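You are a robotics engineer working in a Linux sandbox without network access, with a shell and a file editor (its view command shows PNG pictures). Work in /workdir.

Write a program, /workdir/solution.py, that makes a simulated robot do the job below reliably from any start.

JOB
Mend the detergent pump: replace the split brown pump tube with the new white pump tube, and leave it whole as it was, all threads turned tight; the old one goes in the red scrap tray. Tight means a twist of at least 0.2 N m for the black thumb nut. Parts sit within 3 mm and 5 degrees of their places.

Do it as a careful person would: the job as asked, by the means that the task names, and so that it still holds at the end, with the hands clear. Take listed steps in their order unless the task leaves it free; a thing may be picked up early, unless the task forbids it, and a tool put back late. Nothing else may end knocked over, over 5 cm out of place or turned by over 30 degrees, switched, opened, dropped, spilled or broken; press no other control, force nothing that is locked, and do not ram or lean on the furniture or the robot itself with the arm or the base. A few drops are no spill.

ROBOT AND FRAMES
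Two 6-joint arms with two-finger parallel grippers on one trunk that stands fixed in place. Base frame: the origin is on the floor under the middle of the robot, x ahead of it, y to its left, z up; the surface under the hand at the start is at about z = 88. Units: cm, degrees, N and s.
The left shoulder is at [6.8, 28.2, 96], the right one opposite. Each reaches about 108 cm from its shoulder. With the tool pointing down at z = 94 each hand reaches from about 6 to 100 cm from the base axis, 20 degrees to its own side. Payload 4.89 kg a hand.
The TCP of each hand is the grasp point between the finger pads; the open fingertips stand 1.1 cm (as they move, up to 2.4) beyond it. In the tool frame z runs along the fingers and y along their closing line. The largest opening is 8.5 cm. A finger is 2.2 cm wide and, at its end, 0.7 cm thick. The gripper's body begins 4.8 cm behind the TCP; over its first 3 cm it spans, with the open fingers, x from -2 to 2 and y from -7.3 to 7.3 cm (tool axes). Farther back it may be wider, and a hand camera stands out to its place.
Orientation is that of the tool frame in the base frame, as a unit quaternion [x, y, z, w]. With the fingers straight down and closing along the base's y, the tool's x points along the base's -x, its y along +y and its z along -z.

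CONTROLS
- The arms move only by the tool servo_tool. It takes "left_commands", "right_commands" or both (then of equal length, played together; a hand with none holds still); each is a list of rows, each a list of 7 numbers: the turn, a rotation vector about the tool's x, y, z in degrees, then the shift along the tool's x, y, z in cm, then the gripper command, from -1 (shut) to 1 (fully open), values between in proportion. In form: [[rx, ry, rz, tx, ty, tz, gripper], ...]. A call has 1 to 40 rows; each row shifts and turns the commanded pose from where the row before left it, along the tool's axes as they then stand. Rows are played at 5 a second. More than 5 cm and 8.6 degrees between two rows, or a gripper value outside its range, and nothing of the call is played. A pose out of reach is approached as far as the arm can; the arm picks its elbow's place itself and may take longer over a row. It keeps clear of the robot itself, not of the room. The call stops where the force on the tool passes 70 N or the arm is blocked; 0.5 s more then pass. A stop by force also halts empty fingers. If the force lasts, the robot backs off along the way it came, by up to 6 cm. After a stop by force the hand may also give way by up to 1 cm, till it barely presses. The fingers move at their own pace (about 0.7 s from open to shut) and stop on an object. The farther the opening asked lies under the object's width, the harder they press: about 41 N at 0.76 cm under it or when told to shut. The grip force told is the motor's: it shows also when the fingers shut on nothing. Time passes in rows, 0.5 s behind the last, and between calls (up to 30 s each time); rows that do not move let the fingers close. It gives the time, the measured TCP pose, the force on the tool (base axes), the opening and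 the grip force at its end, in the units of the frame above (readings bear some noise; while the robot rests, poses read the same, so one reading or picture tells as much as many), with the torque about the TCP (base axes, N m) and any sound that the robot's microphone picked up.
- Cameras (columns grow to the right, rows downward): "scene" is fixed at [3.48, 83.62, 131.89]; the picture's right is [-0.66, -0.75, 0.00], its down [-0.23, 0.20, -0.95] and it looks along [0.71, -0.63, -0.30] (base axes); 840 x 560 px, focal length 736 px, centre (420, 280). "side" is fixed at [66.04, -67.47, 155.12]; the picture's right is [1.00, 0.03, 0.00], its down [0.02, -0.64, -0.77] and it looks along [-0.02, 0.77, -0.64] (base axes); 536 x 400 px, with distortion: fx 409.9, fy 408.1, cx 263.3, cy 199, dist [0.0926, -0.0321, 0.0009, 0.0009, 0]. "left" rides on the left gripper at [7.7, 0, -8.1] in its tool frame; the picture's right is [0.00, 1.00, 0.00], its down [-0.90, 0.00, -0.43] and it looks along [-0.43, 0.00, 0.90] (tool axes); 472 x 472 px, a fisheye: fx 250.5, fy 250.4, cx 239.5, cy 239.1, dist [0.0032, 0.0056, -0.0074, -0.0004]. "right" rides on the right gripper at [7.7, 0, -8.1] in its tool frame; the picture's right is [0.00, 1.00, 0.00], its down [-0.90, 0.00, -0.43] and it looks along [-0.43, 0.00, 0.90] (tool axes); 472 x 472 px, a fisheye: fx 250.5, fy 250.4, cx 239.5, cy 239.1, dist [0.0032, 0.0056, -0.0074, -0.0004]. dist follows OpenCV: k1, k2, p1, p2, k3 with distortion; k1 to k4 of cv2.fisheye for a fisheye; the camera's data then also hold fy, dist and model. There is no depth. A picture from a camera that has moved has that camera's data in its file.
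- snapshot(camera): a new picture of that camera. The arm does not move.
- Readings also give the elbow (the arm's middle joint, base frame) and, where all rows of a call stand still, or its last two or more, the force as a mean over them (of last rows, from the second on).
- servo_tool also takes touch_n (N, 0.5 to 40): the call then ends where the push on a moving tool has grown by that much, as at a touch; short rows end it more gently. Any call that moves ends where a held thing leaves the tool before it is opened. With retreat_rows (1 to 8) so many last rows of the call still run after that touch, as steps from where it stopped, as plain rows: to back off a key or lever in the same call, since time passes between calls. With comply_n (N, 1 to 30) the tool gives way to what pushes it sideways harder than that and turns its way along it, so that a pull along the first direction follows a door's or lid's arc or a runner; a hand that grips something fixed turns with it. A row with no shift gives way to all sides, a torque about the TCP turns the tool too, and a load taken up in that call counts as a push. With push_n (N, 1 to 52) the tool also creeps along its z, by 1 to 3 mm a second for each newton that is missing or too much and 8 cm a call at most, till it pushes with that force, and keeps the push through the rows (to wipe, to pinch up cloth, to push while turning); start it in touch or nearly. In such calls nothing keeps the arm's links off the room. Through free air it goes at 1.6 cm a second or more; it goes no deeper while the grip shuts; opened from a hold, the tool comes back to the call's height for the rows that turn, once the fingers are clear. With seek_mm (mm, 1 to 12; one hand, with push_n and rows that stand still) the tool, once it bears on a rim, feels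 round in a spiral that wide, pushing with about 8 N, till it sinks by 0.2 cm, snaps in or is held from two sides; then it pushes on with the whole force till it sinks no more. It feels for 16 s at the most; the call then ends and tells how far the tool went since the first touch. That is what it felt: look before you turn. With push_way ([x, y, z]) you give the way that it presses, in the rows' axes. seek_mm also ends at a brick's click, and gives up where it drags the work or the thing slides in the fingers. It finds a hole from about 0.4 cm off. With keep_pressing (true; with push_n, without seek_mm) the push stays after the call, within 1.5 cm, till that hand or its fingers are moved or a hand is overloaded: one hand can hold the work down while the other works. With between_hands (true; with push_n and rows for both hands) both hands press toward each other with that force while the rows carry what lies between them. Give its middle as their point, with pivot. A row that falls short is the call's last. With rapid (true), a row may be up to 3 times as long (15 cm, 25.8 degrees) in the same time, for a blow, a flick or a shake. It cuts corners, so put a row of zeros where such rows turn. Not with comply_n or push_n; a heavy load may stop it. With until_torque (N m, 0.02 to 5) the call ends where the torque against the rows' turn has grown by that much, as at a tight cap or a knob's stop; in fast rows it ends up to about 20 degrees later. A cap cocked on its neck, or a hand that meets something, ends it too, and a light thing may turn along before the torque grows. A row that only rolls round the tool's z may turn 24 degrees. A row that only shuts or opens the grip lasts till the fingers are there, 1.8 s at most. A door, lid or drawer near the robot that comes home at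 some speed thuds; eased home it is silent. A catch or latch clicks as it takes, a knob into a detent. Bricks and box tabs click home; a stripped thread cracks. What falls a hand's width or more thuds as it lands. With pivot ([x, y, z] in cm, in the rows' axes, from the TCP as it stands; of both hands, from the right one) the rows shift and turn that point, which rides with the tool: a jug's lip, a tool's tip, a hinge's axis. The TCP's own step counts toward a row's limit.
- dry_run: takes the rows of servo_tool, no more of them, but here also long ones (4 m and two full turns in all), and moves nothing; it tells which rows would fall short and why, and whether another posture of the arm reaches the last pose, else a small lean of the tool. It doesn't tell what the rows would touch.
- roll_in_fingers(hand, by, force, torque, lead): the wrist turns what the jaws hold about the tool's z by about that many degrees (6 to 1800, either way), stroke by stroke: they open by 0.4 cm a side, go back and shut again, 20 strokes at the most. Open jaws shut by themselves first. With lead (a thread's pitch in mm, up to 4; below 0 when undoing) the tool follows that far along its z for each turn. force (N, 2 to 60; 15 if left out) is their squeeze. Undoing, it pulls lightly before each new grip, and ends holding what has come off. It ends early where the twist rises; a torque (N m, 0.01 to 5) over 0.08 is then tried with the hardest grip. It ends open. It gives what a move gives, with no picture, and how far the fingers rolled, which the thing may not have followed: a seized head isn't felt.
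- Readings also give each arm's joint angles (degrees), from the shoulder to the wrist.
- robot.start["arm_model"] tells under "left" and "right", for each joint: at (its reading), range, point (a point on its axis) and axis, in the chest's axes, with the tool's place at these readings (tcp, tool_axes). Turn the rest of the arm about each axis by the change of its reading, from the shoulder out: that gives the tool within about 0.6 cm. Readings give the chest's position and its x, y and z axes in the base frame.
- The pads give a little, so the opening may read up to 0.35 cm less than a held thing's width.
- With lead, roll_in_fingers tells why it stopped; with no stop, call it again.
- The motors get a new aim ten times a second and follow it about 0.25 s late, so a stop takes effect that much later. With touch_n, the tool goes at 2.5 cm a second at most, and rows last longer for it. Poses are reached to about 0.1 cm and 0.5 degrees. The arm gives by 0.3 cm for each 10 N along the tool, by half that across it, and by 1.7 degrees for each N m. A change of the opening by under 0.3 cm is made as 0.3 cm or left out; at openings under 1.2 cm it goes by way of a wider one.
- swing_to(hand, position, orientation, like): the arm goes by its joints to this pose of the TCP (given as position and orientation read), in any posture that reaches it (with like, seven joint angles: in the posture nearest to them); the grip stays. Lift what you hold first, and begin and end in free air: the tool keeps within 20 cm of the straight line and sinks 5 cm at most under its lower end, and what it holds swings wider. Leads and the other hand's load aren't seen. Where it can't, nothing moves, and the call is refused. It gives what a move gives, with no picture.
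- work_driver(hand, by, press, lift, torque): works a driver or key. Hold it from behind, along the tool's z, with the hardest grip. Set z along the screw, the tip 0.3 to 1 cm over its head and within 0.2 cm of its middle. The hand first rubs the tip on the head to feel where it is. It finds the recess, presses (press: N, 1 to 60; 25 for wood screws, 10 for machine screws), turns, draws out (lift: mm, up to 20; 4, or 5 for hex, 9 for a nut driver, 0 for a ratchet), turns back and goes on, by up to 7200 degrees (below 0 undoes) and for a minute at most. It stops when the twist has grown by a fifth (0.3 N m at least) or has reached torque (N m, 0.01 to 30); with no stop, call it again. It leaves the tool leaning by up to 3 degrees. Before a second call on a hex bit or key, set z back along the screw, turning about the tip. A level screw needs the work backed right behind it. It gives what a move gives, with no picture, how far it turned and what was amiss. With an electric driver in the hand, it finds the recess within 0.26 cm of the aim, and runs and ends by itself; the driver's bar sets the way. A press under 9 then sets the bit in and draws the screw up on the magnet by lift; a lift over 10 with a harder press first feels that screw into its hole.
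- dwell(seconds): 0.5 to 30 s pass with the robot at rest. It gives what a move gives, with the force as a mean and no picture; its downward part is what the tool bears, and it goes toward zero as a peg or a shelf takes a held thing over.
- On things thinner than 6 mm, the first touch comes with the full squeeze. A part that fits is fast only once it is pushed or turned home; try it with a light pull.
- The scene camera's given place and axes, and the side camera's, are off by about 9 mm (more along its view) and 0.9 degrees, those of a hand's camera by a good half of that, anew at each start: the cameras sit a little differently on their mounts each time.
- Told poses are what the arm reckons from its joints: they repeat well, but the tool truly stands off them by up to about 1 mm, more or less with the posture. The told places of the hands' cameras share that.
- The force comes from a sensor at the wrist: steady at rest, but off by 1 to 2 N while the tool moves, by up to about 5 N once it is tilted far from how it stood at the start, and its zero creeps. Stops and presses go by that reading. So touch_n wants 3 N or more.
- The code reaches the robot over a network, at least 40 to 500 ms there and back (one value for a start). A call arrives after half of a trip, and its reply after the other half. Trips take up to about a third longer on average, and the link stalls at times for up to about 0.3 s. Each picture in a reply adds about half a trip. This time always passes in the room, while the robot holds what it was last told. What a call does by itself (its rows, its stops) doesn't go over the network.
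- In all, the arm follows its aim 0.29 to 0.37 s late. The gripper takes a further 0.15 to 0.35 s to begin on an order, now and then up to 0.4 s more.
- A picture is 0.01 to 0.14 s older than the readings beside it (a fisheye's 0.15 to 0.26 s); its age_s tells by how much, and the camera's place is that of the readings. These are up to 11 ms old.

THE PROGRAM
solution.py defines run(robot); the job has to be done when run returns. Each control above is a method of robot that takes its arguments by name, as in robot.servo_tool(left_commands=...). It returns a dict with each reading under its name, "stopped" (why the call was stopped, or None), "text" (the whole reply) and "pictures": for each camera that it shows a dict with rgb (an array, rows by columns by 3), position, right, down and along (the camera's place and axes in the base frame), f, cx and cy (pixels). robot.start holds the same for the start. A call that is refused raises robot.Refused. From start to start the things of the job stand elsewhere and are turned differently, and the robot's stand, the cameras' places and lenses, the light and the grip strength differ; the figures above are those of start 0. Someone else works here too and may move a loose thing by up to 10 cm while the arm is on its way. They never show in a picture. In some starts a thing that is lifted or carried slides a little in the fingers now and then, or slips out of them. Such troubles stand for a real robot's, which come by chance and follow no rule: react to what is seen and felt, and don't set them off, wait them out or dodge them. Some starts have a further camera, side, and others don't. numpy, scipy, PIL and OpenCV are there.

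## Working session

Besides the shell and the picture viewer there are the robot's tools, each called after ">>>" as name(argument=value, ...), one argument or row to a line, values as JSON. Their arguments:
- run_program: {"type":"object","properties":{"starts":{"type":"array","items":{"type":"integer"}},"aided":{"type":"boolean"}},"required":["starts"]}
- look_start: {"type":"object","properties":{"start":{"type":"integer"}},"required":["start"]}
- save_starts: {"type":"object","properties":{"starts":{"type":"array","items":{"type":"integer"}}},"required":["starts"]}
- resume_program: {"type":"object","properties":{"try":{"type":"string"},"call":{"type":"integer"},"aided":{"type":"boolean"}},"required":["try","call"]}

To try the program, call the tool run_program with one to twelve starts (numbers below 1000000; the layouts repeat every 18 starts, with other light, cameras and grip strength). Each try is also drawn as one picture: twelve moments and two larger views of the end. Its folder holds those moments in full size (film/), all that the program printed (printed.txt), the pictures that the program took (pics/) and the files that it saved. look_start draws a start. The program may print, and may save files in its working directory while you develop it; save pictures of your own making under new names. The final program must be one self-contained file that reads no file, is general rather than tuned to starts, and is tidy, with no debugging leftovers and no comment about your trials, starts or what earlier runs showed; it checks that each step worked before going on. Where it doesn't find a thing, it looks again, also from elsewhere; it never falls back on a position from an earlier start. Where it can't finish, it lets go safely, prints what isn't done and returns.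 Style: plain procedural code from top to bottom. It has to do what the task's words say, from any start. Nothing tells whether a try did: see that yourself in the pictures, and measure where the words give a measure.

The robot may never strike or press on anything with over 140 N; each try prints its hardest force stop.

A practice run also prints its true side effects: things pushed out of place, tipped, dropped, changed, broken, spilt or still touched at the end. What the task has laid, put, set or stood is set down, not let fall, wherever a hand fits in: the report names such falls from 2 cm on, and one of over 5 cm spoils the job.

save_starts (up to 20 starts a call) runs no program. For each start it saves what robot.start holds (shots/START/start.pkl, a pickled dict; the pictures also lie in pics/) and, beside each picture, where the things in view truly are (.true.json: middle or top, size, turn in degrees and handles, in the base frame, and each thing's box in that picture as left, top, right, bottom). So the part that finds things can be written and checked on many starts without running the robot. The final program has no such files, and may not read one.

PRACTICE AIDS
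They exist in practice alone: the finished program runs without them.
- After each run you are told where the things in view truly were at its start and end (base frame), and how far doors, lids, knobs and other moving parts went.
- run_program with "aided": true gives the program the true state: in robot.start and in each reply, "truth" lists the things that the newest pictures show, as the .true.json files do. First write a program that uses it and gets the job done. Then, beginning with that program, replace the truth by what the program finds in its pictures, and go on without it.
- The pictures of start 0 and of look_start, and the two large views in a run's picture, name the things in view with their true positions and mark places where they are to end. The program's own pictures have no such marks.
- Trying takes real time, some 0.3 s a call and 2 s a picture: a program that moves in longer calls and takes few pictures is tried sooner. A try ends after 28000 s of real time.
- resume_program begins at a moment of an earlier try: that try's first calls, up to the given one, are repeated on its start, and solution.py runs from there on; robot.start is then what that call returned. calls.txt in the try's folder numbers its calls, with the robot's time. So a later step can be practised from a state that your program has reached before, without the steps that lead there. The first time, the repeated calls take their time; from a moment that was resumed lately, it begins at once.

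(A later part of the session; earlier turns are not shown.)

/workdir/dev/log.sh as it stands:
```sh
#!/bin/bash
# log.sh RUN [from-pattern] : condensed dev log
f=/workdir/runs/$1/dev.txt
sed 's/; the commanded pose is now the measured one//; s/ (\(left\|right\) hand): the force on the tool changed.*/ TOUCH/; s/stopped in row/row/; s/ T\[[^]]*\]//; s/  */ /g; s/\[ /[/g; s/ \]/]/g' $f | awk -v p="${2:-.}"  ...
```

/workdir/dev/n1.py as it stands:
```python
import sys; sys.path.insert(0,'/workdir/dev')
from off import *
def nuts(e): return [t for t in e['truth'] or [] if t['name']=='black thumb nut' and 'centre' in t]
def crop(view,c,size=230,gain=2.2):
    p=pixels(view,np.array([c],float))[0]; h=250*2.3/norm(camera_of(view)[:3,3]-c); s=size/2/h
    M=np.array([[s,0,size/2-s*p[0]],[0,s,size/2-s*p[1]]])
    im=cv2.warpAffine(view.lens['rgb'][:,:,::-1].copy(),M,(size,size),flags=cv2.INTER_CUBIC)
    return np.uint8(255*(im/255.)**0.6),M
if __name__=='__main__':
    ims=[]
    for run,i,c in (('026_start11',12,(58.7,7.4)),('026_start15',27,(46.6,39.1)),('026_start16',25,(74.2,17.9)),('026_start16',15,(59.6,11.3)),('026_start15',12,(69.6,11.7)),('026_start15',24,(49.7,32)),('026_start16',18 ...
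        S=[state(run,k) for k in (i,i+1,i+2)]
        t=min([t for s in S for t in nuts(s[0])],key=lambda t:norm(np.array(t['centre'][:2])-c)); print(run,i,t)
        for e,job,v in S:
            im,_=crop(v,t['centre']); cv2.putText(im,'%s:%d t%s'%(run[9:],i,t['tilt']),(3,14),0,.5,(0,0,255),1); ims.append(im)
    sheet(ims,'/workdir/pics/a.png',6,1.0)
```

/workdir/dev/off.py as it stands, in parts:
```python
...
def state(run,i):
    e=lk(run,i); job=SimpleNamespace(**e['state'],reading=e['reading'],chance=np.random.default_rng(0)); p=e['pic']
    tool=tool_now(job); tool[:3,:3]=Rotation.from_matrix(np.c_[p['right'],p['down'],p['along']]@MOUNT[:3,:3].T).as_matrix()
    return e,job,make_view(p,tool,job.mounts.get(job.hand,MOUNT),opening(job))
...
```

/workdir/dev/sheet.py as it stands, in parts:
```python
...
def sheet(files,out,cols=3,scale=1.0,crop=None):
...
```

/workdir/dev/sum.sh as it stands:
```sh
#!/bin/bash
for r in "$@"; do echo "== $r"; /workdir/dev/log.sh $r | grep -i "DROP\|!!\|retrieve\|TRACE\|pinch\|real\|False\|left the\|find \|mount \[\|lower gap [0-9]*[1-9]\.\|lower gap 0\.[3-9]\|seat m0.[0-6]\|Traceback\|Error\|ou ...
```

>>> run_program(
  starts=[11,15,16,17,20,22],
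  aided=true,
)

```text
start 11: the program ran to its end; ended at 782 s after 228 calls; force stops 0; side effects: none; picture: runs/027_start11/film.png
truly, at the start (base frame, cm): detergent pump middle [67.0, 10.1, 92.5], turned -140.0 degrees; new white pump tube middle [70.4, 37.6, 90.5], turned 121.0 degrees; pump rotor middle [68.4, 8.4, 94.8], turned -140.0 degrees; clear pump cover middle [68.4, 8.4, 96.3], turned -140.0 degrees; black thumb nut middle [72.4, 11.7, 96.3], turned -140.0 degrees; black thumb nut middle [64.4, 5.1, 96.3], turned -140.0 degrees; split brown pump tube middle [67.5, 9.4, 94.9], turned -140.0 degrees; red scrap tray top [77.4, -21.7, 88.4], turned -75.0 degrees; red scrap tray middle [77.4, -21.7, 89.4], turned -75.0 degrees; spares board middle [75.6, 33.7, 88.4], turned -104.0 degrees
truly, at the end (base frame, cm): detergent pump middle [67.0, 10.1, 92.5], turned -141.0 degrees; new white pump tube middle [70.4, 37.6, 90.5], turned 121.0 degrees; pump rotor middle [68.4, 8.4, 94.8], turned -140.0 degrees; clear pump cover middle [68.4, 8.4, 96.3], turned -141.0 degrees; black thumb nut middle [72.4, 11.7, 96.3], turned -140.0 degrees; black thumb nut middle [58.9, 7.1, 89.2], turned 52.0 degrees; split brown pump tube middle [67.5, 9.4, 94.9], turned -140.0 degrees; red scrap tray top [77.4, -21.7, 88.4], turned -75.0 degrees; fork drawer middle [54.6, 34.3, 73.7], slid to 0.0 (shut 0.0, open 36.8); hardness meter middle [69.7, -57.3, 88.9], turned -93.0 degrees; spares board middle [75.6, 33.7, 88.4], turned -104.0 degrees; hardness meter power button middle [69.3, -65.4, 90.2], slid to -0.0 (shut 0.0, open 0.4)
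truly, parts that move: fork drawer slides from 0 (shut) to 368 (open) mm: 0 at the start, 0 to 0 on the way, 0 at the end; hardness meter power button slides from 0 (shut) to 4 (open) mm: -0 at the start, -0 to -0 on the way, -0 at the end; probe thermometer power button slides from 0 (shut) to 4 (open) mm: -0 at the start, -0 to -0 on the way, -0 at the end; spoon drawer slides from 0 (shut) to 368 (open) mm: 0 at the start, 0 to 0 on the way, 0 at the end
Stopped because the first nut can't be found.
Not done: x, x, x, x, x, x, x, x, x, x, x, x, x, x, x, x, x, x, x, x, x, x, x, x, x, x, x, x, x, x, x, x, x, x, x, x, x, x, x, x, x, x, x, x, x, x, x, x, x, x.

start 15: the program ran to its end; ended at 1597 s after 505 calls; force stops 0; side effects: none; picture: runs/027_start15/film.png
truly, at the start (base frame, cm): detergent pump middle [69.5, 15.0, 92.5], turned -69.0 degrees; new white pump tube middle [72.2, 49.8, 90.3], turned 123.0 degrees; pump rotor middle [71.6, 15.8, 94.8], turned -69.0 degrees; clear pump cover middle [71.6, 15.8, 96.3], turned -69.0 degrees; black thumb nut middle [69.7, 20.6, 96.3], turned -69.0 degrees; black thumb nut middle [73.4, 10.9, 96.3], turned -69.0 degrees; split brown pump tube middle [70.3, 15.3, 94.9], turned -69.0 degrees; red scrap tray top [78.4, -18.9, 88.4], turned -67.0 degrees; spares board middle [77.2, 43.3, 88.4], turned -80.0 degrees; fork drawer middle [59.6, 44.3, 73.7], slid to 0.0 (shut 0.0, open 36.8)
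truly, at the end (base frame, cm): detergent pump middle [69.5, 15.0, 92.5], turned -69.0 degrees; new white pump tube middle [72.2, 49.8, 90.3], turned 123.0 degrees; pump rotor middle [71.6, 15.7, 94.8], turned -69.0 degrees; clear pump cover middle [71.6, 15.8, 96.3], turned -69.0 degrees; black thumb nut middle [64.2, 18.7, 94.5], turned 112.0 degrees; black thumb nut middle [73.4, 10.9, 96.3], turned 24.0 degrees; split brown pump tube middle [70.3, 15.3, 94.9], turned -69.0 degrees; red scrap tray top [78.4, -18.9, 88.4], turned -67.0 degrees; fork drawer middle [59.6, 44.3, 73.7], slid to 0.0 (shut 0.0, open 36.8); test kit drawer middle [59.5, -54.2, 73.8], slid to 0.0 (shut 0.0, open 36.8); hardness meter middle [74.7, -47.3, 88.9], turned -93.0 degrees; hardness meter power button middle [74.3, -55.4, 90.2], slid to -0.0 (shut 0.0, open 0.4)
truly, parts that move: fork drawer slides from 0 (shut) to 368 (open) mm: 0 at the start, 0 to 0 on the way, 0 at the end; hardness meter power button slides from 0 (shut) to 4 (open) mm: -0 at the start, -0 to -0 on the way, -0 at the end; probe thermometer power button slides from 0 (shut) to 4 (open) mm: -0 at the start, -0 to -0 on the way, -0 at the end; test kit drawer slides from 0 (shut) to 368 (open) mm: 0 at the start, 0 to 0 on the way, 0 at the end; spoon drawer slides from 0 (shut) to 368 (open) mm: 0 at the start, 0 to 0 on the way, 0 at the end
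Stopped because the second nut can't be found.
Not done: x, x, x, x, x, x, x, x, x, x, x, x, x, x, x, x, x, x, x, x, x, x, x, x, x, x, x, x, x, x, x, x, x, x, x, x, x, x, x, x, x, x, x, x, x, x, x.

start 16: the program ran to its end; ended at 1004 s after 334 calls; force stops 0; side effects: none; picture: runs/027_start16/film.png
truly, at the start (base frame, cm): detergent pump middle [77.1, 12.6, 92.5], turned -122.0 degrees; new white pump tube middle [70.5, 30.2, 90.5], turned -176.0 degrees; pump rotor middle [79.0, 11.4, 94.8], turned -122.0 degrees; clear pump cover middle [79.0, 11.4, 96.3], turned -122.0 degrees; black thumb nut middle [81.7, 15.8, 96.3], turned -122.0 degrees; black thumb nut middle [76.2, 7.0, 96.3], turned -122.0 degrees; split brown pump tube middle [77.8, 12.1, 94.9], turned -122.0 degrees; red scrap tray top [68.0, -32.3, 88.4], turned -100.0 degrees; red scrap tray middle [68.0, -32.3, 89.4], turned -100.0 degrees
truly, at the end (base frame, cm): detergent pump middle [77.1, 12.6, 92.5], turned -122.0 degrees; new white pump tube middle [70.5, 30.2, 90.5], turned -176.0 degrees; pump rotor middle [78.9, 11.4, 94.8], turned -122.0 degrees; clear pump cover middle [78.9, 11.4, 96.3], turned -122.0 degrees; black thumb nut middle [81.7, 15.8, 96.3], turned -122.0 degrees; black thumb nut middle [72.4, 24.4, 89.5], turned -72.0 degrees; split brown pump tube middle [77.8, 12.1, 94.9], turned -122.0 degrees; red scrap tray top [68.0, -32.3, 88.4], turned -100.0 degrees; red scrap tray middle [68.0, -32.3, 89.4], turned -100.0 degrees; fork drawer middle [54.6, 34.3, 73.7], slid to 0.0 (shut 0.0, open 36.8); spares board middle [71.9, 35.6, 88.4], turned -86.0 degrees; hardness meter middle [69.7, -57.3, 88.9], turned -93.0 degrees
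truly, parts that move: fork drawer slides from 0 (shut) to 368 (open) mm: 0 at the start, 0 to 0 on the way, 0 at the end; hardness meter power button slides from 0 (shut) to 4 (open) mm: -0 at the start, -0 to -0 on the way, -0 at the end; probe thermometer power button slides from 0 (shut) to 4 (open) mm: -0 at the start, -0 to -0 on the way, -0 at the end; spoon drawer slides from 0 (shut) to 368 (open) mm: 0 at the start, 0 to 0 on the way, 0 at the end
Stopped because the first nut can't be found.
Not done: x, x, x, x, x, x, x, x, x, x, x, x, x, x, x, x, x, x, x, x, x, x, x, x, x, x, x, x, x, x, x, x, x, x, x, x, x, x, x, x, x, x, x, x, x, x, x, x, x.

start 17: the program ran to its end; ended at 1435 s after 527 calls; force stops 0; side effects: none; picture: runs/027_start17/film.png
truly, at the start (base frame, cm): detergent pump middle [63.0, -2.8, 92.5], turned -65.0 degrees; new white pump tube middle [70.3, 31.5, 90.3], turned -21.0 degrees; pump rotor middle [65.0, -1.8, 94.8], turned -65.0 degrees; clear pump cover middle [65.0, -1.8, 96.3], turned -65.0 degrees; black thumb nut middle [62.8, 2.9, 96.3], turned -65.0 degrees; black thumb nut middle [67.2, -6.5, 96.3], turned -65.0 degrees; split brown pump tube middle [63.8, -2.4, 94.9], turned -65.0 degrees; red scrap tray top [61.9, -25.4, 88.4], turned -59.0 degrees; red scrap tray middle [61.9, -25.4, 89.4], turned -59.0 degrees; spares board middle [63.9, 35.7, 88.4], turned -76.0 degrees; beaker middle [80.0, -46.0, 93.5], turned -90.0 degrees; spoon drawer middle [44.6, -15.0, 73.7], slid to 0.0 (shut 0.0, open 36.8)
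truly, at the end (base frame, cm): detergent pump middle [63.0, -2.7, 92.5], turned -65.0 degrees; new white pump tube middle [70.3, 31.5, 90.3], turned -21.0 degrees; pump rotor middle [65.0, -1.8, 94.8], turned -65.0 degrees; clear pump cover middle [65.0, -1.8, 96.3], turned -65.0 degrees; black thumb nut middle [62.8, 2.9, 96.3], turned -157.0 degrees; black thumb nut middle [67.2, -6.5, 96.3], turned 37.0 degrees; split brown pump tube middle [63.8, -2.3, 94.9], turned -65.0 degrees; red scrap tray top [61.9, -25.4, 88.4], turned -59.0 degrees; spares board middle [63.9, 35.7, 88.4], turned -76.0 degrees; red scrap tray middle [61.9, -25.4, 89.4], turned -59.0 degrees; fork drawer middle [44.6, 34.3, 73.7], slid to 0.0 (shut 0.0, open 36.8); hardness meter middle [59.7, -57.3, 88.9], turned -93.0 degrees; hardness meter power button middle [59.3, -65.4, 90.2], slid to -0.0 (shut 0.0, open 0.4); test kit drawer middle [44.5, -64.2, 73.8], slid to 0.0 (shut 0.0, open 36.8); probe thermometer middle [67.7, -57.3, 88.9], turned -86.0 degrees; spoon drawer middle [44.6, -15.0, 73.7], slid to 0.0 (shut 0.0, open 36.8)
truly, parts that move: spoon drawer slides from 0 (shut) to 368 (open) mm: 0 at the start, 0 to 0 on the way, 0 at the end; fork drawer slides from 0 (shut) to 368 (open) mm: 0 at the start, 0 to 0 on the way, 0 at the end; hardness meter power button slides from 0 (shut) to 4 (open) mm: -0 at the start, -0 to -0 on the way, -0 at the end; probe thermometer power button slides from 0 (shut) to 4 (open) mm: -0 at the start, -0 to -0 on the way, -0 at the end; test kit drawer slides from 0 (shut) to 368 (open) mm: 0 at the start, 0 to 0 on the way, 0 at the end
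Not done: x, x, x, x, x, x, x, x, x, x, x, x, x, x, x, x, x, x, x, x, x, x, x, x, x, x, x, x, x, x, x, x, x, x, x, x, x, x, x, x, x, x, x, x, x, x.

start 20: the program ran to its end; ended at 1238 s after 490 calls; force stops 0; side effects: none; picture: runs/027_start20/film.png
truly, at the start (base frame, cm): detergent pump middle [79.6, 23.2, 92.5], turned -132.0 degrees; new white pump tube middle [77.4, 46.1, 90.5], turned -47.0 degrees; pump rotor middle [81.2, 21.7, 94.8], turned -132.0 degrees; clear pump cover middle [81.2, 21.7, 96.3], turned -132.0 degrees; black thumb nut middle [84.7, 25.6, 96.3], turned -132.0 degrees; black thumb nut middle [77.7, 17.8, 96.3], turned -132.0 degrees; split brown pump tube middle [80.2, 22.6, 94.9], turned -132.0 degrees; red scrap tray top [75.6, -13.9, 88.4], turned -106.0 degrees
truly, at the end (base frame, cm): detergent pump middle [79.6, 23.1, 92.5], turned -132.0 degrees; new white pump tube middle [77.4, 46.1, 90.5], turned -47.0 degrees; pump rotor middle [81.2, 21.7, 94.8], turned -132.0 degrees; clear pump cover middle [81.2, 21.7, 96.3], turned -132.0 degrees; black thumb nut middle [84.7, 25.5, 96.3], turned 179.0 degrees; black thumb nut middle [77.7, 17.8, 96.3], turned -168.0 degrees; split brown pump tube middle [80.2, 22.5, 94.9], turned -132.0 degrees; red scrap tray top [75.6, -13.9, 88.4], turned -106.0 degrees; fork drawer middle [59.6, 44.3, 73.7], slid to 0.0 (shut 0.0, open 36.8); test kit drawer middle [59.5, -54.2, 73.8], slid to 0.0 (shut 0.0, open 36.8); hardness meter middle [74.7, -47.3, 88.9], turned -93.0 degrees; hardness meter power button middle [74.3, -55.4, 90.2], slid to -0.0 (shut 0.0, open 0.4)
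truly, parts that move: fork drawer slides from 0 (shut) to 368 (open) mm: 0 at the start, 0 to 0 on the way, 0 at the end; hardness meter power button slides from 0 (shut) to 4 (open) mm: -0 at the start, -0 to -0 on the way, -0 at the end; probe thermometer power button slides from 0 (shut) to 4 (open) mm: -0 at the start, -0 to -0 on the way, -0 at the end; test kit drawer slides from 0 (shut) to 368 (open) mm: 0 at the start, 0 to 0 on the way, 0 at the end; spoon drawer slides from 0 (shut) to 368 (open) mm: 0 at the start, 0 to 0 on the way, 0 at the end
Not done: x, x, x, x, x, x, x, x, x, x, x, x, x, x, x, x, x, x, x, x, x, x, x, x, x, x, x, x, x, x, x, x, x, x, x, x, x, x, x, x, x, x, x, x, x, x.

start 22: the program ran to its end; ended at 1400 s after 493 calls; force stops 0; side effects: none; picture: runs/027_start22/film.png
truly, at the start (base frame, cm): detergent pump middle [74.3, 26.4, 92.5], turned -102.0 degrees; new white pump tube middle [81.7, 50.0, 90.4], turned 171.0 degrees; pump rotor middle [76.4, 26.0, 94.8], turned -102.0 degrees; clear pump cover middle [76.4, 26.0, 96.3], turned -102.0 degrees; black thumb nut middle [77.5, 31.1, 96.3], turned -102.0 degrees; black thumb nut middle [75.3, 20.9, 96.3], turned -102.0 degrees; split brown pump tube middle [75.1, 26.2, 94.9], turned -102.0 degrees; red scrap tray top [74.4, -7.3, 88.4], turned -66.0 degrees; spares board middle [73.7, 47.9, 88.4], turned -79.0 degrees; red scrap tray middle [74.4, -7.3, 89.4], turned -66.0 degrees; fork drawer middle [54.6, 49.3, 73.7], slid to 0.0 (shut 0.0, open 36.8); spoon drawer middle [54.6, 0.0, 73.7], slid to 0.0 (shut 0.0, open 36.8)
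truly, at the end (base frame, cm): detergent pump middle [74.3, 26.4, 92.5], turned -102.0 degrees; new white pump tube middle [81.7, 50.0, 90.4], turned 171.0 degrees; pump rotor middle [76.4, 25.9, 94.8], turned -102.0 degrees; clear pump cover middle [76.4, 25.9, 96.3], turned -102.0 degrees; black thumb nut middle [65.7, 27.9, 89.2], turned 80.0 degrees; black thumb nut middle [75.3, 20.8, 96.3], turned -18.0 degrees; split brown pump tube middle [75.1, 26.2, 94.9], turned -102.0 degrees; red scrap tray top [74.4, -7.3, 88.4], turned -66.0 degrees; hardness meter middle [69.7, -42.3, 88.9], turned -93.0 degrees; hardness meter power button middle [69.3, -50.4, 90.2], slid to -0.0 (shut 0.0, open 0.4); test kit drawer middle [54.5, -49.2, 73.8], slid to 0.0 (shut 0.0, open 36.8); fork drawer middle [54.6, 49.3, 73.7], slid to 0.0 (shut 0.0, open 36.8); spares board middle [73.7, 47.9, 88.4], turned -79.0 degrees
truly, parts that move: fork drawer slides from 0 (shut) to 368 (open) mm: 0 at the start, 0 to 0 on the way, 0 at the end; spoon drawer slides from 0 (shut) to 368 (open) mm: 0 at the start, 0 to 0 on the way, 0 at the end; hardness meter power button slides from 0 (shut) to 4 (open) mm: -0 at the start, -0 to -0 on the way, -0 at the end; probe thermometer power button slides from 0 (shut) to 4 (open) mm: -0 at the start, -0 to -0 on the way, -0 at the end; test kit drawer slides from 0 (shut) to 368 (open) mm: 0 at the start, 0 to 0 on the way, 0 at the end
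Stopped because the second nut can't be found.
Not done: x, x, x, x, x, x, x, x, x, x, x, x, x, x, x, x, x, x, x, x, x, x, x, x, x, x, x, x, x, x, x, x, x, x, x, x, x, x, x, x, x, x, x, x, x, x, x.
```

```bash
cd /workdir; for r in 11 15 16 17 20 22; do dev/sum.sh 027_start$r | grep -v "retrieve\b.*nut$\|mount \[\|!! park\|!! mount\|!! mend" | awk '/NONE/{n++; if(n>2) next} !/NONE/{n=0} {print}' | cut -c1-150; done
```

```text
== 027_start11
DROP first nut at [7.95 -5.43 10.77]
 #76 t188 servo {} p[58.77, 7.52, 101.48] F[0.7, -0.1, -0.2] op4.00 heard: thud
 TRACE first nut [58.73 7.47 89.41] y-153 m0.71 s0.83 c0.85 ERR [0.04 -0.04 -0.04] yaw 0.0 tilt 179.0/180 | 2nd m0.61 c1.00 [61.3 4. 89.4] t79 20.0s
 pinch [58.24 7.05 90.62] lean 19 w64 width 2.6 wide 4.2 left 92
DROP first nut at [7.99 -5.36 5.35]
 !! retrieve Lost() tool [58.24 7.06 101.52] op 4.14
 TRACE first nut NONE | 2nd m0.54 c0.76 [58.2 7.2 90.6] t77 15.1s
 TRACE first nut [57.14 8.62 88.99] y-176 m0.59 s1.00 c0.99 ERR [-1.25 1.95 0.15] yaw 0.0 tilt 61.0/90 | 2nd m0.49 c0.89 [58.7 6.8 90.] t153 16.6s
 TRACE first nut NONE | 2nd m0.52 c0.80 [58.1 7.3 90.8] t77 17.0s
 TRACE first nut NONE | 2nd m0.54 c1.00 [61.5 3.4 89.1] t64 16.5s
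 !! retrieve Trouble("the first nut can't be found") tool [78.7 7.46 104.48] op 8.47
real 1091 s, 228 calls
== 027_start15
DROP first nut at [4.76 -0.86 10.81]
 TRACE first nut [69.08 11.72 97.11] y-176 m0.78 s1.00 c1.00 ERR [-0.02 -0.07 -0.04] yaw 0.0 tilt 179.4/180 | 2nd m0.71 c1.00 [69.1 11.7 95.2] t1 16.9
 pinch [69.3 11.06 98.06] lean 40 w125 width 2.6 wide 4.2 left 70
 -> retrieve False
 TRACE first nut [52.72 50.2 87.97] y-9 m0.98 s1.00 c0.67 ERR [0.01 -0. 0.02] yaw 0.0 tilt 1.1/0 | 2nd m0.58 c0.67 [52.7 50.2 89.8] t178 2.4s
DROP first nut at [3.82 -2.68 10.76]
 TRACE first nut [70.36 11.23 95.61] y-64 m0.94 s1.00 c0.67 ERR [-0.04 -0.07 -0.04] yaw 0.0 tilt 0.4/0 | 2nd m0.55 c0.68 [69.7 20.6 95.6] t1 1.6s
 pinch [70.48 11.29 97.92] lean 1 w-135 width 2.6 wide 4.2 left 0
 -> retrieve False
 TRACE first nut [53.27 50.51 87.99] y129 m0.96 s1.00 c0.67 ERR [0.06 -0.08 0.04] yaw 0.0 tilt 1.0/0 | 2nd m0.59 c0.67 [53.3 50.5 89.9] t179 1.7s
DROP first nut at [-6.65 -1.35 10.79]
 TRACE first nut [70.32 31.59 89.48] y-173 m0.84 s1.00 c0.62 ERR [0.02 -0.01 0.03] yaw 0.0 tilt 179.6/180 | 2nd m0.55 c0.67 [69.7 20.6 95.6] t0 1.8s
 TRACE first nut [70.3 31.56 89.47] y75 m0.85 s1.00 c0.84 ERR [0. -0.04 0.02] yaw 0.0 tilt 179.3/180 | 2nd m0.54 c0.83 [70.3 31.5 87.6] t1 1.9s
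 pinch [69.84 31.38 90.58] lean 40 w21 width 2.6 wide 4.2 left 70
 -> retrieve False
 TRACE first nut [52.77 50.2 87.99] y-65 m0.97 s1.00 c0.67 ERR [-0.04 0. 0.04] yaw 0.0 tilt 0.8/0 | 2nd m0.61 c0.67 [52.8 50.2 89.8] t179 2.5s
DROP second nut at [-5.68 -4.86 10.77]
 TRACE second nut NONE | 2nd m0.59 c1.00 [73.4 10.9 95.6] t1 16.0s
 TRACE second nut [64.87 18.91 94.57] y-129 m0.82 s1.00 c0.94 ERR [-0.03 -0.07 0.06] yaw 0.0 tilt 90.8/90 | 2nd m0.50 c0.89 [64.7 18.4 93.8] t42 10.9s
 TRACE second nut NONE | 2nd m0.61 c1.00 [73.4 10.9 95.6] t1 14.6s
 TRACE second nut NONE | 2nd m0.60 c0.97 [73.4 10.9 95.6] t1 15.6s
 TRACE second nut [64.87 18.89 94.49] y-91 m0.66 s0.67 c0.95 ERR [-0.04 -0.07 -0.01] yaw 0.0 tilt 89.9/90 | 2nd m0.48 c0.75 [64.3 18.3 95.] t88 15.4s
 TRACE second nut NONE | 2nd m0.58 c1.00 [73.4 10.9 95.6] t1 15.7s
 TRACE second nut NONE | 2nd m0.58 c0.67 [73.4 10.9 95.6] t1 15.6s
 TRACE second nut [63.04 18.22 94.6] y55 m0.75 s0.87 c0.96 ERR [-0.46 -0.22 0.06] yaw 0.0 tilt 92.7/90 | 2nd m0.62 c0.84 [63.8 18. 93.8] t38 16.4s
 TRACE second nut NONE | 2nd m0.64 c1.00 [73.4 10.9 95.6] t1 16.1s
 TRACE second nut NONE | 2nd m0.38 c0.73 [42.1 10.7 89.8] t107 16.2s
 !! retrieve Trouble("the second nut can't be found") tool [85.04 19.25 104.5] op 8.48
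real 2014 s, 505 calls
== 027_start16
DROP first nut at [6.91 -6.21 10.75]
 TRACE first nut [71.46 6.59 89.44] y6 m0.74 s0.70 c0.67 ERR [-0.03 -0. -0.01] yaw 0.0 tilt 179.3/180 | 2nd m0.47 c0.67 [71.5 6.7 87.6] t5 15.7s
 pinch [70.89 5.89 90.51] lean 14 w70 width 2.6 wide 3.8 left 97
DROP first nut at [8.03 -3.76 7.34]
 !! retrieve Lost() tool [70.88 5.89 101.36] op 4.15
 TRACE first nut [68.8 6.51 87.92] y-27 m0.94 s0.96 c0.40 ERR [-0. -0.01 -0.03] yaw 0.0 tilt 1.7/0 | 2nd m0.46 c0.41 [68.6 6.6 90.] t167 2.8s
 pinch [68.79 6.49 90.35] lean 0 w95 width 2.6 wide 4.2 left 0
 -> retrieve False
 TRACE first nut [47.48 39.98 87.99] y-120 m0.95 s1.00 c0.04 ERR [-0.01 -0. 0.04] yaw 0.0 tilt 1.9/0 | 2nd m0.54 c0.03 [47.5 40.1 89.9] t176 2.2s
DROP first nut at [5.97 -2.83 10.74]
 TRACE first nut [73.31 7.87 95.6] y74 m0.93 s1.00 c0.33 ERR [0.02 0.07 -0.05] yaw 0.0 tilt 0.5/0 | 2nd m0.43 c0.34 [73.2 7.9 97.3] t175 1.3s
 pinch [73.27 7.88 98.09] lean 0 w167 width 2.6 wide 4.2 left 0
 -> retrieve False
 TRACE first nut [47.44 39.92 87.96] y-120 m0.96 s1.00 c0.06 ERR [-0.05 -0.06 0.01] yaw 0.0 tilt 1.6/0 | 2nd m0.51 c0.05 [47.1 39.6 89.9] t152 2.5s
DROP first nut at [3.24 -6.66 10.78]
 TRACE first nut NONE | 2nd m0.62 c0.80 [81.7 15.9 95.6] t1 16.7s
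 TRACE first nut NONE | 2nd m0.28 c0.67 [68. 8.6 88.9] t73 1.8s
 !! retrieve Trouble("the first nut can't be found") tool [86.51 13.99 104.46] op 8.53
real 1269 s, 334 calls
== 027_start17
DROP first nut at [-2.76 -10.88 10.77]
 #76 t196 servo {} p[53.96, -3.87, 101.44] F[0.1, -0.9, 1.0] op4.00 heard: thud
 TRACE first nut NONE | 2nd m0.44 c0.77 [61.5 -15.7 91.4] t109 20.1s
 TRACE first nut NONE | 2nd m0.53 c1.00 [53.5 -5.3 89.] t58 16.1s
 TRACE first nut [56.11 -10.68 89.24] y103 m0.59 s0.90 c0.94 ERR [-6.05 -13.3 -6.78] yaw 0.0 tilt 68.5/0 | 2nd m0.49 c0.85 [53.7 -5.3 89.2] t70 23.2s
 pinch [56.64 -10.53 91.61] lean 2 w-120 width 2.6 wide 3.4 left 0
 !! retrieve Lost() tool [56.65 -10.55 91.59] op 4.25
 TRACE first nut NONE | 2nd m0.19 c0.33 [60.2 -3.5 94.2] t33 3.2s
 TRACE first nut [35.45 -13.1 89.16] y98 m0.66 s1.00 c0.77 ERR [-0.45 0.22 -0.03] yaw 0.0 tilt 89.7/90 | 2nd m0.54 c0.84 [36.6 -13.9 88.5] t33 16.6s
 TRACE first nut [37.28 -13.8 89.17] y92 m0.72 s1.00 c0.75 ERR [-0.02 0.06 -0.04] yaw 0.0 tilt 90.8/90 | 2nd m0.54 c0.60 [35.8 -13.6 88.3] t22 16.4s
 pinch [35.86 -13.94 91.19] lean 27 w26 width 2.6 wide 4.2 left 0
 -> retrieve False
 TRACE first nut [42.14 39.9 87.95] y166 m0.92 s1.00 c0.44 ERR [-0.05 0.03 -0.] yaw 0.0 tilt 2.0/0 | 2nd m0.52 c0.44 [42.2 39.9 89.8] t178 1.7s
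DROP first nut at [0.2 -7.17 10.89]
 TRACE first nut [48.23 -7.57 87.92] y92 m0.95 s1.00 c1.00 ERR [0.02 0.03 -0.03] yaw 0.0 tilt 0.8/0 | 2nd m0.62 c0.42 [62.8 2.9 95.6] t1 1.9s
 TRACE first nut [48.23 -7.61 87.92] y-0 m0.94 s1.00 c0.67 ERR [0.02 0.02 -0.03] yaw 0.0 tilt 2.5/0 | 2nd m0.49 c0.67 [48.3 -7.5 89.8] t172 2.8s
DROP second nut at [-5.39 -2.71 10.85]
 TRACE second nut [60.29 1.88 95.6] y-101 m0.92 s1.00 c0.67 ERR [-0.02 -0.02 -0.05] yaw 0.0 tilt 0.8/0 | 2nd m0.49 c1.00 [67.2 -6.5 95.6] t1 2.0s
 pinch [60.28 1.97 97.92] lean 2 w-81 width 2.6 wide 4.2 left 0
 -> retrieve False
 TRACE second nut [44.16 40.47 87.93] y-157 m0.94 s1.00 c0.10 ERR [-0.04 -0. -0.02] yaw 0.0 tilt 1.8/0 | 2nd m0.49 c0.14 [44.4 39.9 88.3] t41 3.6s
DROP second nut at [-5.26 -1.98 10.82]
 TRACE second nut [61.05 2.12 95.58] y74 m0.90 s1.00 c0.59 ERR [0.04 0.02 -0.07] yaw 0.0 tilt 0.4/0 | 2nd m0.63 c0.97 [67.2 -6.5 95.6] t1 1.5s
 pinch [61.02 2.08 97.98] lean 1 w94 width 2.6 wide 4.2 left 0
 -> retrieve False
 TRACE second nut [43.96 40.42 87.96] y-102 m0.91 s1.00 c0.31 ERR [-0.03 -0.05 0.01] yaw 0.0 tilt 2.2/0 | 2nd m0.46 c0.29 [44. 41.1 88.4] t45 1.6s
DROP second nut at [-8.23 -0.1 10.81]
 #432 t1179 servo {} p[61.44, 5.63, 101.42] F[0.8, -0.8, 0.5] op4.12 heard: thud
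 TRACE second nut [61.36 5.41 87.96] y-157 m0.81 s0.76 c0.67 ERR [-0.05 -0.03 0.01] yaw 0.0 tilt 4.2/0 | 2nd m0.51 c0.67 [61.3 5.9 88.1] t23 1.3s
 pinch [61.31 5.65 90.39] lean 3 w130 width 2.6 wide 3.8 left 0
 -> retrieve False
 TRACE second nut [44.07 40.39 87.97] y-28 m0.93 s1.00 c0.33 ERR [-0.04 0.02 0.02] yaw 0.0 tilt 2.1/0 | 2nd m0.62 c0.33 [43.9 39.9 88.5] t43 1.8s
real 1804 s, 527 calls
== 027_start20
DROP first nut at [8.85 -8.02 10.79]
 #76 t191 servo {} p[69.33, 20.39, 101.46] F[1.2, -0.2, -0.1] op3.97 heard: thud
 TRACE first nut [66.2 17.97 89.35] y31 m0.84 s1.00 c0.84 ERR [0.01 -0.03 -0.1] yaw 0.0 tilt 178.8/180 | 2nd m0.57 c0.84 [66.3 18. 87.5] t3 1.5s
 pinch [66.85 17.26 90.49] lean 40 w144 width 2.6 wide 4.2 left 69
 -> retrieve False
 TRACE first nut [50.66 39.79 89.13] y-43 m0.65 s1.00 c0.39 ERR [0.02 -0.09 -0.07] yaw 0.0 tilt 90.2/90 | 2nd m0.54 c0.37 [49.4 39.3 88.3] t21 24.1s
 pinch [49.29 39.67 90.78] lean 25 w-9 width 2.6 wide 4.2 left 0
 -> retrieve False
 TRACE first nut [51.11 39.6 87.86] y-0 m0.90 s1.00 c0.33 ERR [0.01 -0.08 -0.09] yaw 0.0 tilt 1.2/0 | 2nd m0.58 c0.33 [51.1 39.6 89.7] t177 1.9s
DROP first nut at [8.82 -7.95 10.81]
 #168 t429 servo {} p[69.35, 20.34, 101.45] F[0.4, 0.0, 0.1] op4.00 heard: thud
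 TRACE first nut [72.66 17.9 87.89] y130 m0.87 s0.89 c0.93 ERR [0.06 -0.07 -0.06] yaw 0.0 tilt 1.8/0 | 2nd m0.49 c0.98 [72.2 18. 90.7] t73 1.7s
 pinch [72.64 17.97 90.39] lean 2 w-127 width 2.6 wide 4.2 left 0
DROP first nut at [8.45 -3.83 4.79]
 !! retrieve Lost() tool [72.65 17.98 101.29] op 4.21
 TRACE first nut [73.11 17.14 87.85] y-120 m0.87 s0.85 c0.67 ERR [0.01 -0.05 -0.1] yaw 0.0 tilt 0.7/0 | 2nd m0.47 c0.68 [73.2 16.7 89.9] t154 2.3s
 pinch [73.13 17.17 90.36] lean 0 w47 width 2.6 wide 4.2 left 0
 -> retrieve False
 TRACE first nut [52.59 40.01 87.86] y-0 m0.91 s1.00 c0.12 ERR [-0.02 -0.08 -0.09] yaw 0.0 tilt 0.8/0 | 2nd m0.46 c0.16 [52.9 39.6 89.8] t149 1.8s
 lower gap 0.56
DROP second nut at [-0.84 -4.12 10.82]
 TRACE second nut [78.58 22.81 95.61] y-138 m0.93 s0.98 c0.33 ERR [-0.02 -0.09 0.06] yaw 0.0 tilt 0.6/0 | 2nd m0.61 c0.71 [77.8 17.7 95.6] t1 1.6s
 pinch [78.68 22.75 97.93] lean 1 w-21 width 2.6 wide 4.2 left 0
 -> retrieve False
 TRACE second nut [52.4 39.87 87.81] y-0 m0.88 s1.00 c0.30 ERR [-0. -0.03 -0.14] yaw 0.0 tilt 0.3/0 | 2nd m0.58 c0.24 [52.4 39.9 89.7] t179 3.2s
DROP second nut at [-3.44 -5.66 10.77]
 TRACE second nut [78.4 28.6 93.76] y-129 m0.81 s1.00 c0.70 ERR [0.02 -0.05 0.] yaw 0.0 tilt 43.6/42 | 2nd m0.56 c0.74 [77.6 28.7 93.7] t31 7.2s
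 pinch [77.34 29.47 95.88] lean 7 w-50 width 2.6 wide 4.2 left 0
 -> retrieve False
 TRACE second nut [52.1 39.81 87.86] y18 m0.88 s1.00 c0.01 ERR [-0.01 -0.08 -0.09] yaw 0.0 tilt 1.3/0 | 2nd m0.59 c0.04 [52.1 39.9 89.7] t177 1.6s
real 1506 s, 490 calls
== 027_start22
DROP first nut at [2.62 -12.26 10.74]
 #76 t185 servo {} p[63.88, 25.96, 101.44] F[0.2, 0.3, -0.1] op3.99 heard: thud
 TRACE first nut [63.83 25.82 87.96] y-102 m0.96 s1.00 c0.80 ERR [0.02 0.04 0.01] yaw 0.0 tilt 2.0/0 | 2nd m0.55 c0.80 [63.8 26.4 88.4] t42 2.9s
DROP first nut at [2.68 -12.34 2.94]
 !! pick Lost() tool [63.82 25.86 101.42] op 4.17
 TRACE first nut [63.79 25.84 87.98] y-157 m0.96 s1.00 c0.65 ERR [-0.01 0.05 0.03] yaw 0.0 tilt 1.2/0 | 2nd m0.50 c0.65 [63.9 25.4 89.9] t151 1.6s
DROP first nut at [5.06 0.05 10.79]
 TRACE first nut [75.32 20.91 96.2] y-120 m0.84 s1.00 c0.33 ERR [0.02 -0. 0.05] yaw 0.0 tilt 0.9/0 | 2nd m0.64 c0.37 [77.5 31.1 95.6] t2 1.7s
DROP second nut at [-3.57 -5.61 10.78]
 TRACE second nut [68.69 31.28 94.36] y-37 m0.62 s1.00 c0.67 ERR [-0.28 0.1 0.04] yaw 0.0 tilt 83.4/90 | 2nd m0.55 c0.60 [70.3 30.9 94.4] t85 14.5s
 pinch [70.23 31.19 96.17] lean 15 w162 width 2.6 wide 4.2 left 2
 -> retrieve False
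 TRACE second nut [45.73 39.58 89.49] y129 m0.90 s1.00 c0.83 ERR [0.03 -0.02 0.04] yaw 0.0 tilt 179.6/180 | 2nd m0.64 c0.85 [45.7 39.6 87.7] t1 1.8s
 pinch [45.62 40.25 90.48] lean 40 w-98 width 2.6 wide 4.2 left 70
 -> retrieve False
 TRACE second nut [47.13 39.67 87.99] y130 m0.97 s1.00 c0.49 ERR [-0.06 -0.01 0.04] yaw 0.0 tilt 1.8/0 | 2nd m0.48 c0.53 [46.6 39.6 89.9] t148 1.9s
DROP second nut at [-0.48 -7.63 10.8]
 TRACE second nut NONE | 2nd m0.60 c1.00 [75.3 20.9 95.6] t2 14.4s
 TRACE second nut [68.77 28.52 94.82] y87 m0.59 s1.00 c0.70 ERR [3.78 0.57 5.86] yaw 0.0 tilt 71.5/90 | 2nd m0.36 c0.74 [70.5 28.6 95.3] t98 20.5s
 TRACE second nut NONE | 2nd m0.60 c1.00 [75.3 20.9 95.7] t1 15.2s
 TRACE second nut NONE | 2nd m0.64 c0.67 [75.3 20.8 95.6] t2 16.1s
 TRACE second nut [66.68 27.74 89.21] y42 m0.69 s0.57 c0.47 ERR [0.25 0.01 0.08] yaw 0.0 tilt 84.2/90 | 2nd m0.48 c0.43 [65.1 28.1 89.3] t80 15.5s
 TRACE second nut NONE | 2nd m0.56 c1.00 [75.3 20.8 95.6] t2 15.2s
 TRACE second nut NONE | 2nd m0.57 c0.69 [75.3 20.9 95.6] t1 16.1s
 !! retrieve Trouble("the second nut can't be found") tool [89.08 28.01 104.52] op 8.47
real 1844 s, 493 calls
```

```bash
cd /workdir; for r in 11 15 16 17 22; do echo $r; grep " TR \|DROP" runs/027_start$r/dev.txt | awk '{if($1=="DROP") printf "\nDROP "; else printf "%s(%.0f,%.0f) ",$2,$4,$5}'; echo; done
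```

```text
11

DROP 12(59,8) 
DROP 15(59,7) 18(49,7) 21(57,9) 24(59,-3) 27(59,17) 30(69,7) 33(49,-3) 36(49,17) 39(69,-3) 42(69,17) 45(39,7) 48(59,-13) 51(59,27) 54(79,7) 
15

DROP 12(72,11) 15(52,50) 
DROP 22(70,11) 25(53,51) 
DROP 29(68,21) 32(70,32) 35(52,50) 
DROP 46(65,19) 49(55,19) 52(65,19) 55(65,9) 58(65,29) 61(75,19) 64(55,9) 67(55,29) 70(65,19) 73(75,9) 76(75,29) 79(63,18) 82(45,19) 85(65,-1) 88(65,39) 91(85,19) 
16

DROP 12(70,9) 
DROP 15(71,7) 18(48,40) 
DROP 25(73,8) 28(47,40) 
DROP 32(72,12) 35(62,12) 38(72,2) 41(72,22) 44(82,12) 47(62,2) 50(62,22) 53(82,2) 56(82,22) 59(52,12) 62(72,-8) 65(72,32) 68(92,12) 
17

DROP 12(54,-4) 15(44,-4) 18(54,-14) 21(56,-11) 24(46,-11) 27(35,-13) 30(42,40) 
DROP 37(59,-5) 40(48,-8) 
DROP 48(60,2) 51(44,40) 
DROP 58(61,2) 61(44,40) 
DROP 65(61,6) 68(44,40) 
22

DROP 12(64,26) 
DROP 16(64,26) 
DROP 23(75,21) 
DROP 31(72,31) 34(46,39) 37(46,40) 
DROP 44(69,28) 47(59,28) 50(69,29) 53(69,18) 56(69,38) 59(67,28) 62(79,28) 65(59,18) 68(59,38) 71(79,18) 74(79,38) 77(49,28) 80(69,8) 83(69,48) 86(89,28) 
```

```bash
cd /workdir; cat > dev/n6.py <<'E'
import sys; sys.path.insert(0,'/workdir/dev')
from n1 import *
ims=[]
for run,i,c in (('027_start11',15,(58.9,7.1)),('027_start11',24,(58.9,7.1)),('027_start15',46,(64.9,18.9)),('027_start15',49,(64.9,18.9)),('027_start16',32,(72.4,24.4)),('027_start16',41,(72.4,24.4)),('027_start22',44,(65.7,27.9)),('027_start22',47,(65.7,27.9)),('027_start22',31,(69,31)),('027_start17',27,(37,-13))):
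    S=[state(run,k) for k in (i,i+1,i+2)]
    t=min([t for s in S for t in nuts(s[0])],key=lambda t:norm(np.array(t['centre'][:2])-c)); print(run,i,t)
    for e,job,v in S:
        im,_=crop(v,t['centre']); cv2.putText(im,'%s:%d t%s'%(run[9:],i,t['tilt']),(3,14),0,.5,(0,0,255),1); ims.append(im)
sheet(ims,'/workdir/pics/a.png',6,1.0)
E
python dev/n6.py | cut -c1-170
```

```text
027_start11 15 {'name': 'black thumb nut', 'centre': [58.9, 7.1, 89.2], 'size': [2.7, 2.7, 1.5], 'yaw': 52.0, 'tilt': 90, 'foot_top_z': [87.5, 91.0]}
027_start11 24 {'name': 'black thumb nut', 'centre': [58.9, 7.1, 89.2], 'size': [2.7, 2.7, 1.5], 'yaw': 52.0, 'tilt': 90, 'foot_top_z': [87.5, 91.0]}
027_start15 46 {'name': 'black thumb nut', 'centre': [64.2, 18.7, 94.5], 'size': [2.7, 2.7, 1.5], 'yaw': 112.0, 'tilt': 90, 'foot_top_z': [93.2, 95.9]}
027_start15 49 {'name': 'black thumb nut', 'centre': [64.2, 18.7, 94.5], 'size': [2.7, 2.7, 1.5], 'yaw': 112.0, 'tilt': 90, 'foot_top_z': [93.2, 95.9]}
027_start16 32 {'name': 'black thumb nut', 'centre': [72.4, 24.4, 89.5], 'size': [2.7, 2.7, 1.5], 'yaw': -72.0, 'tilt': 116, 'foot_top_z': [87.9, 91.2]}
027_start16 41 {'name': 'black thumb nut', 'centre': [72.4, 24.4, 89.5], 'size': [2.7, 2.7, 1.5], 'yaw': -72.0, 'tilt': 116, 'foot_top_z': [87.9, 91.2]}
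027_start22 44 {'name': 'black thumb nut', 'centre': [65.7, 27.9, 89.2], 'size': [2.7, 2.7, 1.5], 'yaw': 80.0, 'tilt': 90, 'foot_top_z': [87.5, 91.0]}
027_start22 47 {'name': 'black thumb nut', 'centre': [65.7, 27.9, 89.2], 'size': [2.7, 2.7, 1.5], 'yaw': 80.0, 'tilt': 90, 'foot_top_z': [87.5, 91.0]}
027_start22 31 {'name': 'black thumb nut', 'centre': [69.7, 31.0, 94.4], 'size': [2.7, 2.7, 1.5], 'yaw': -105.0, 'tilt': 90, 'foot_top_z': [92.7, 96.2]}
027_start17 27 {'name': 'black thumb nut', 'centre': [36.6, -13.6, 89.2], 'size': [2.7, 2.7, 1.5], 'yaw': 68.0, 'tilt': 90, 'foot_top_z': [87.5, 91.0]}
```

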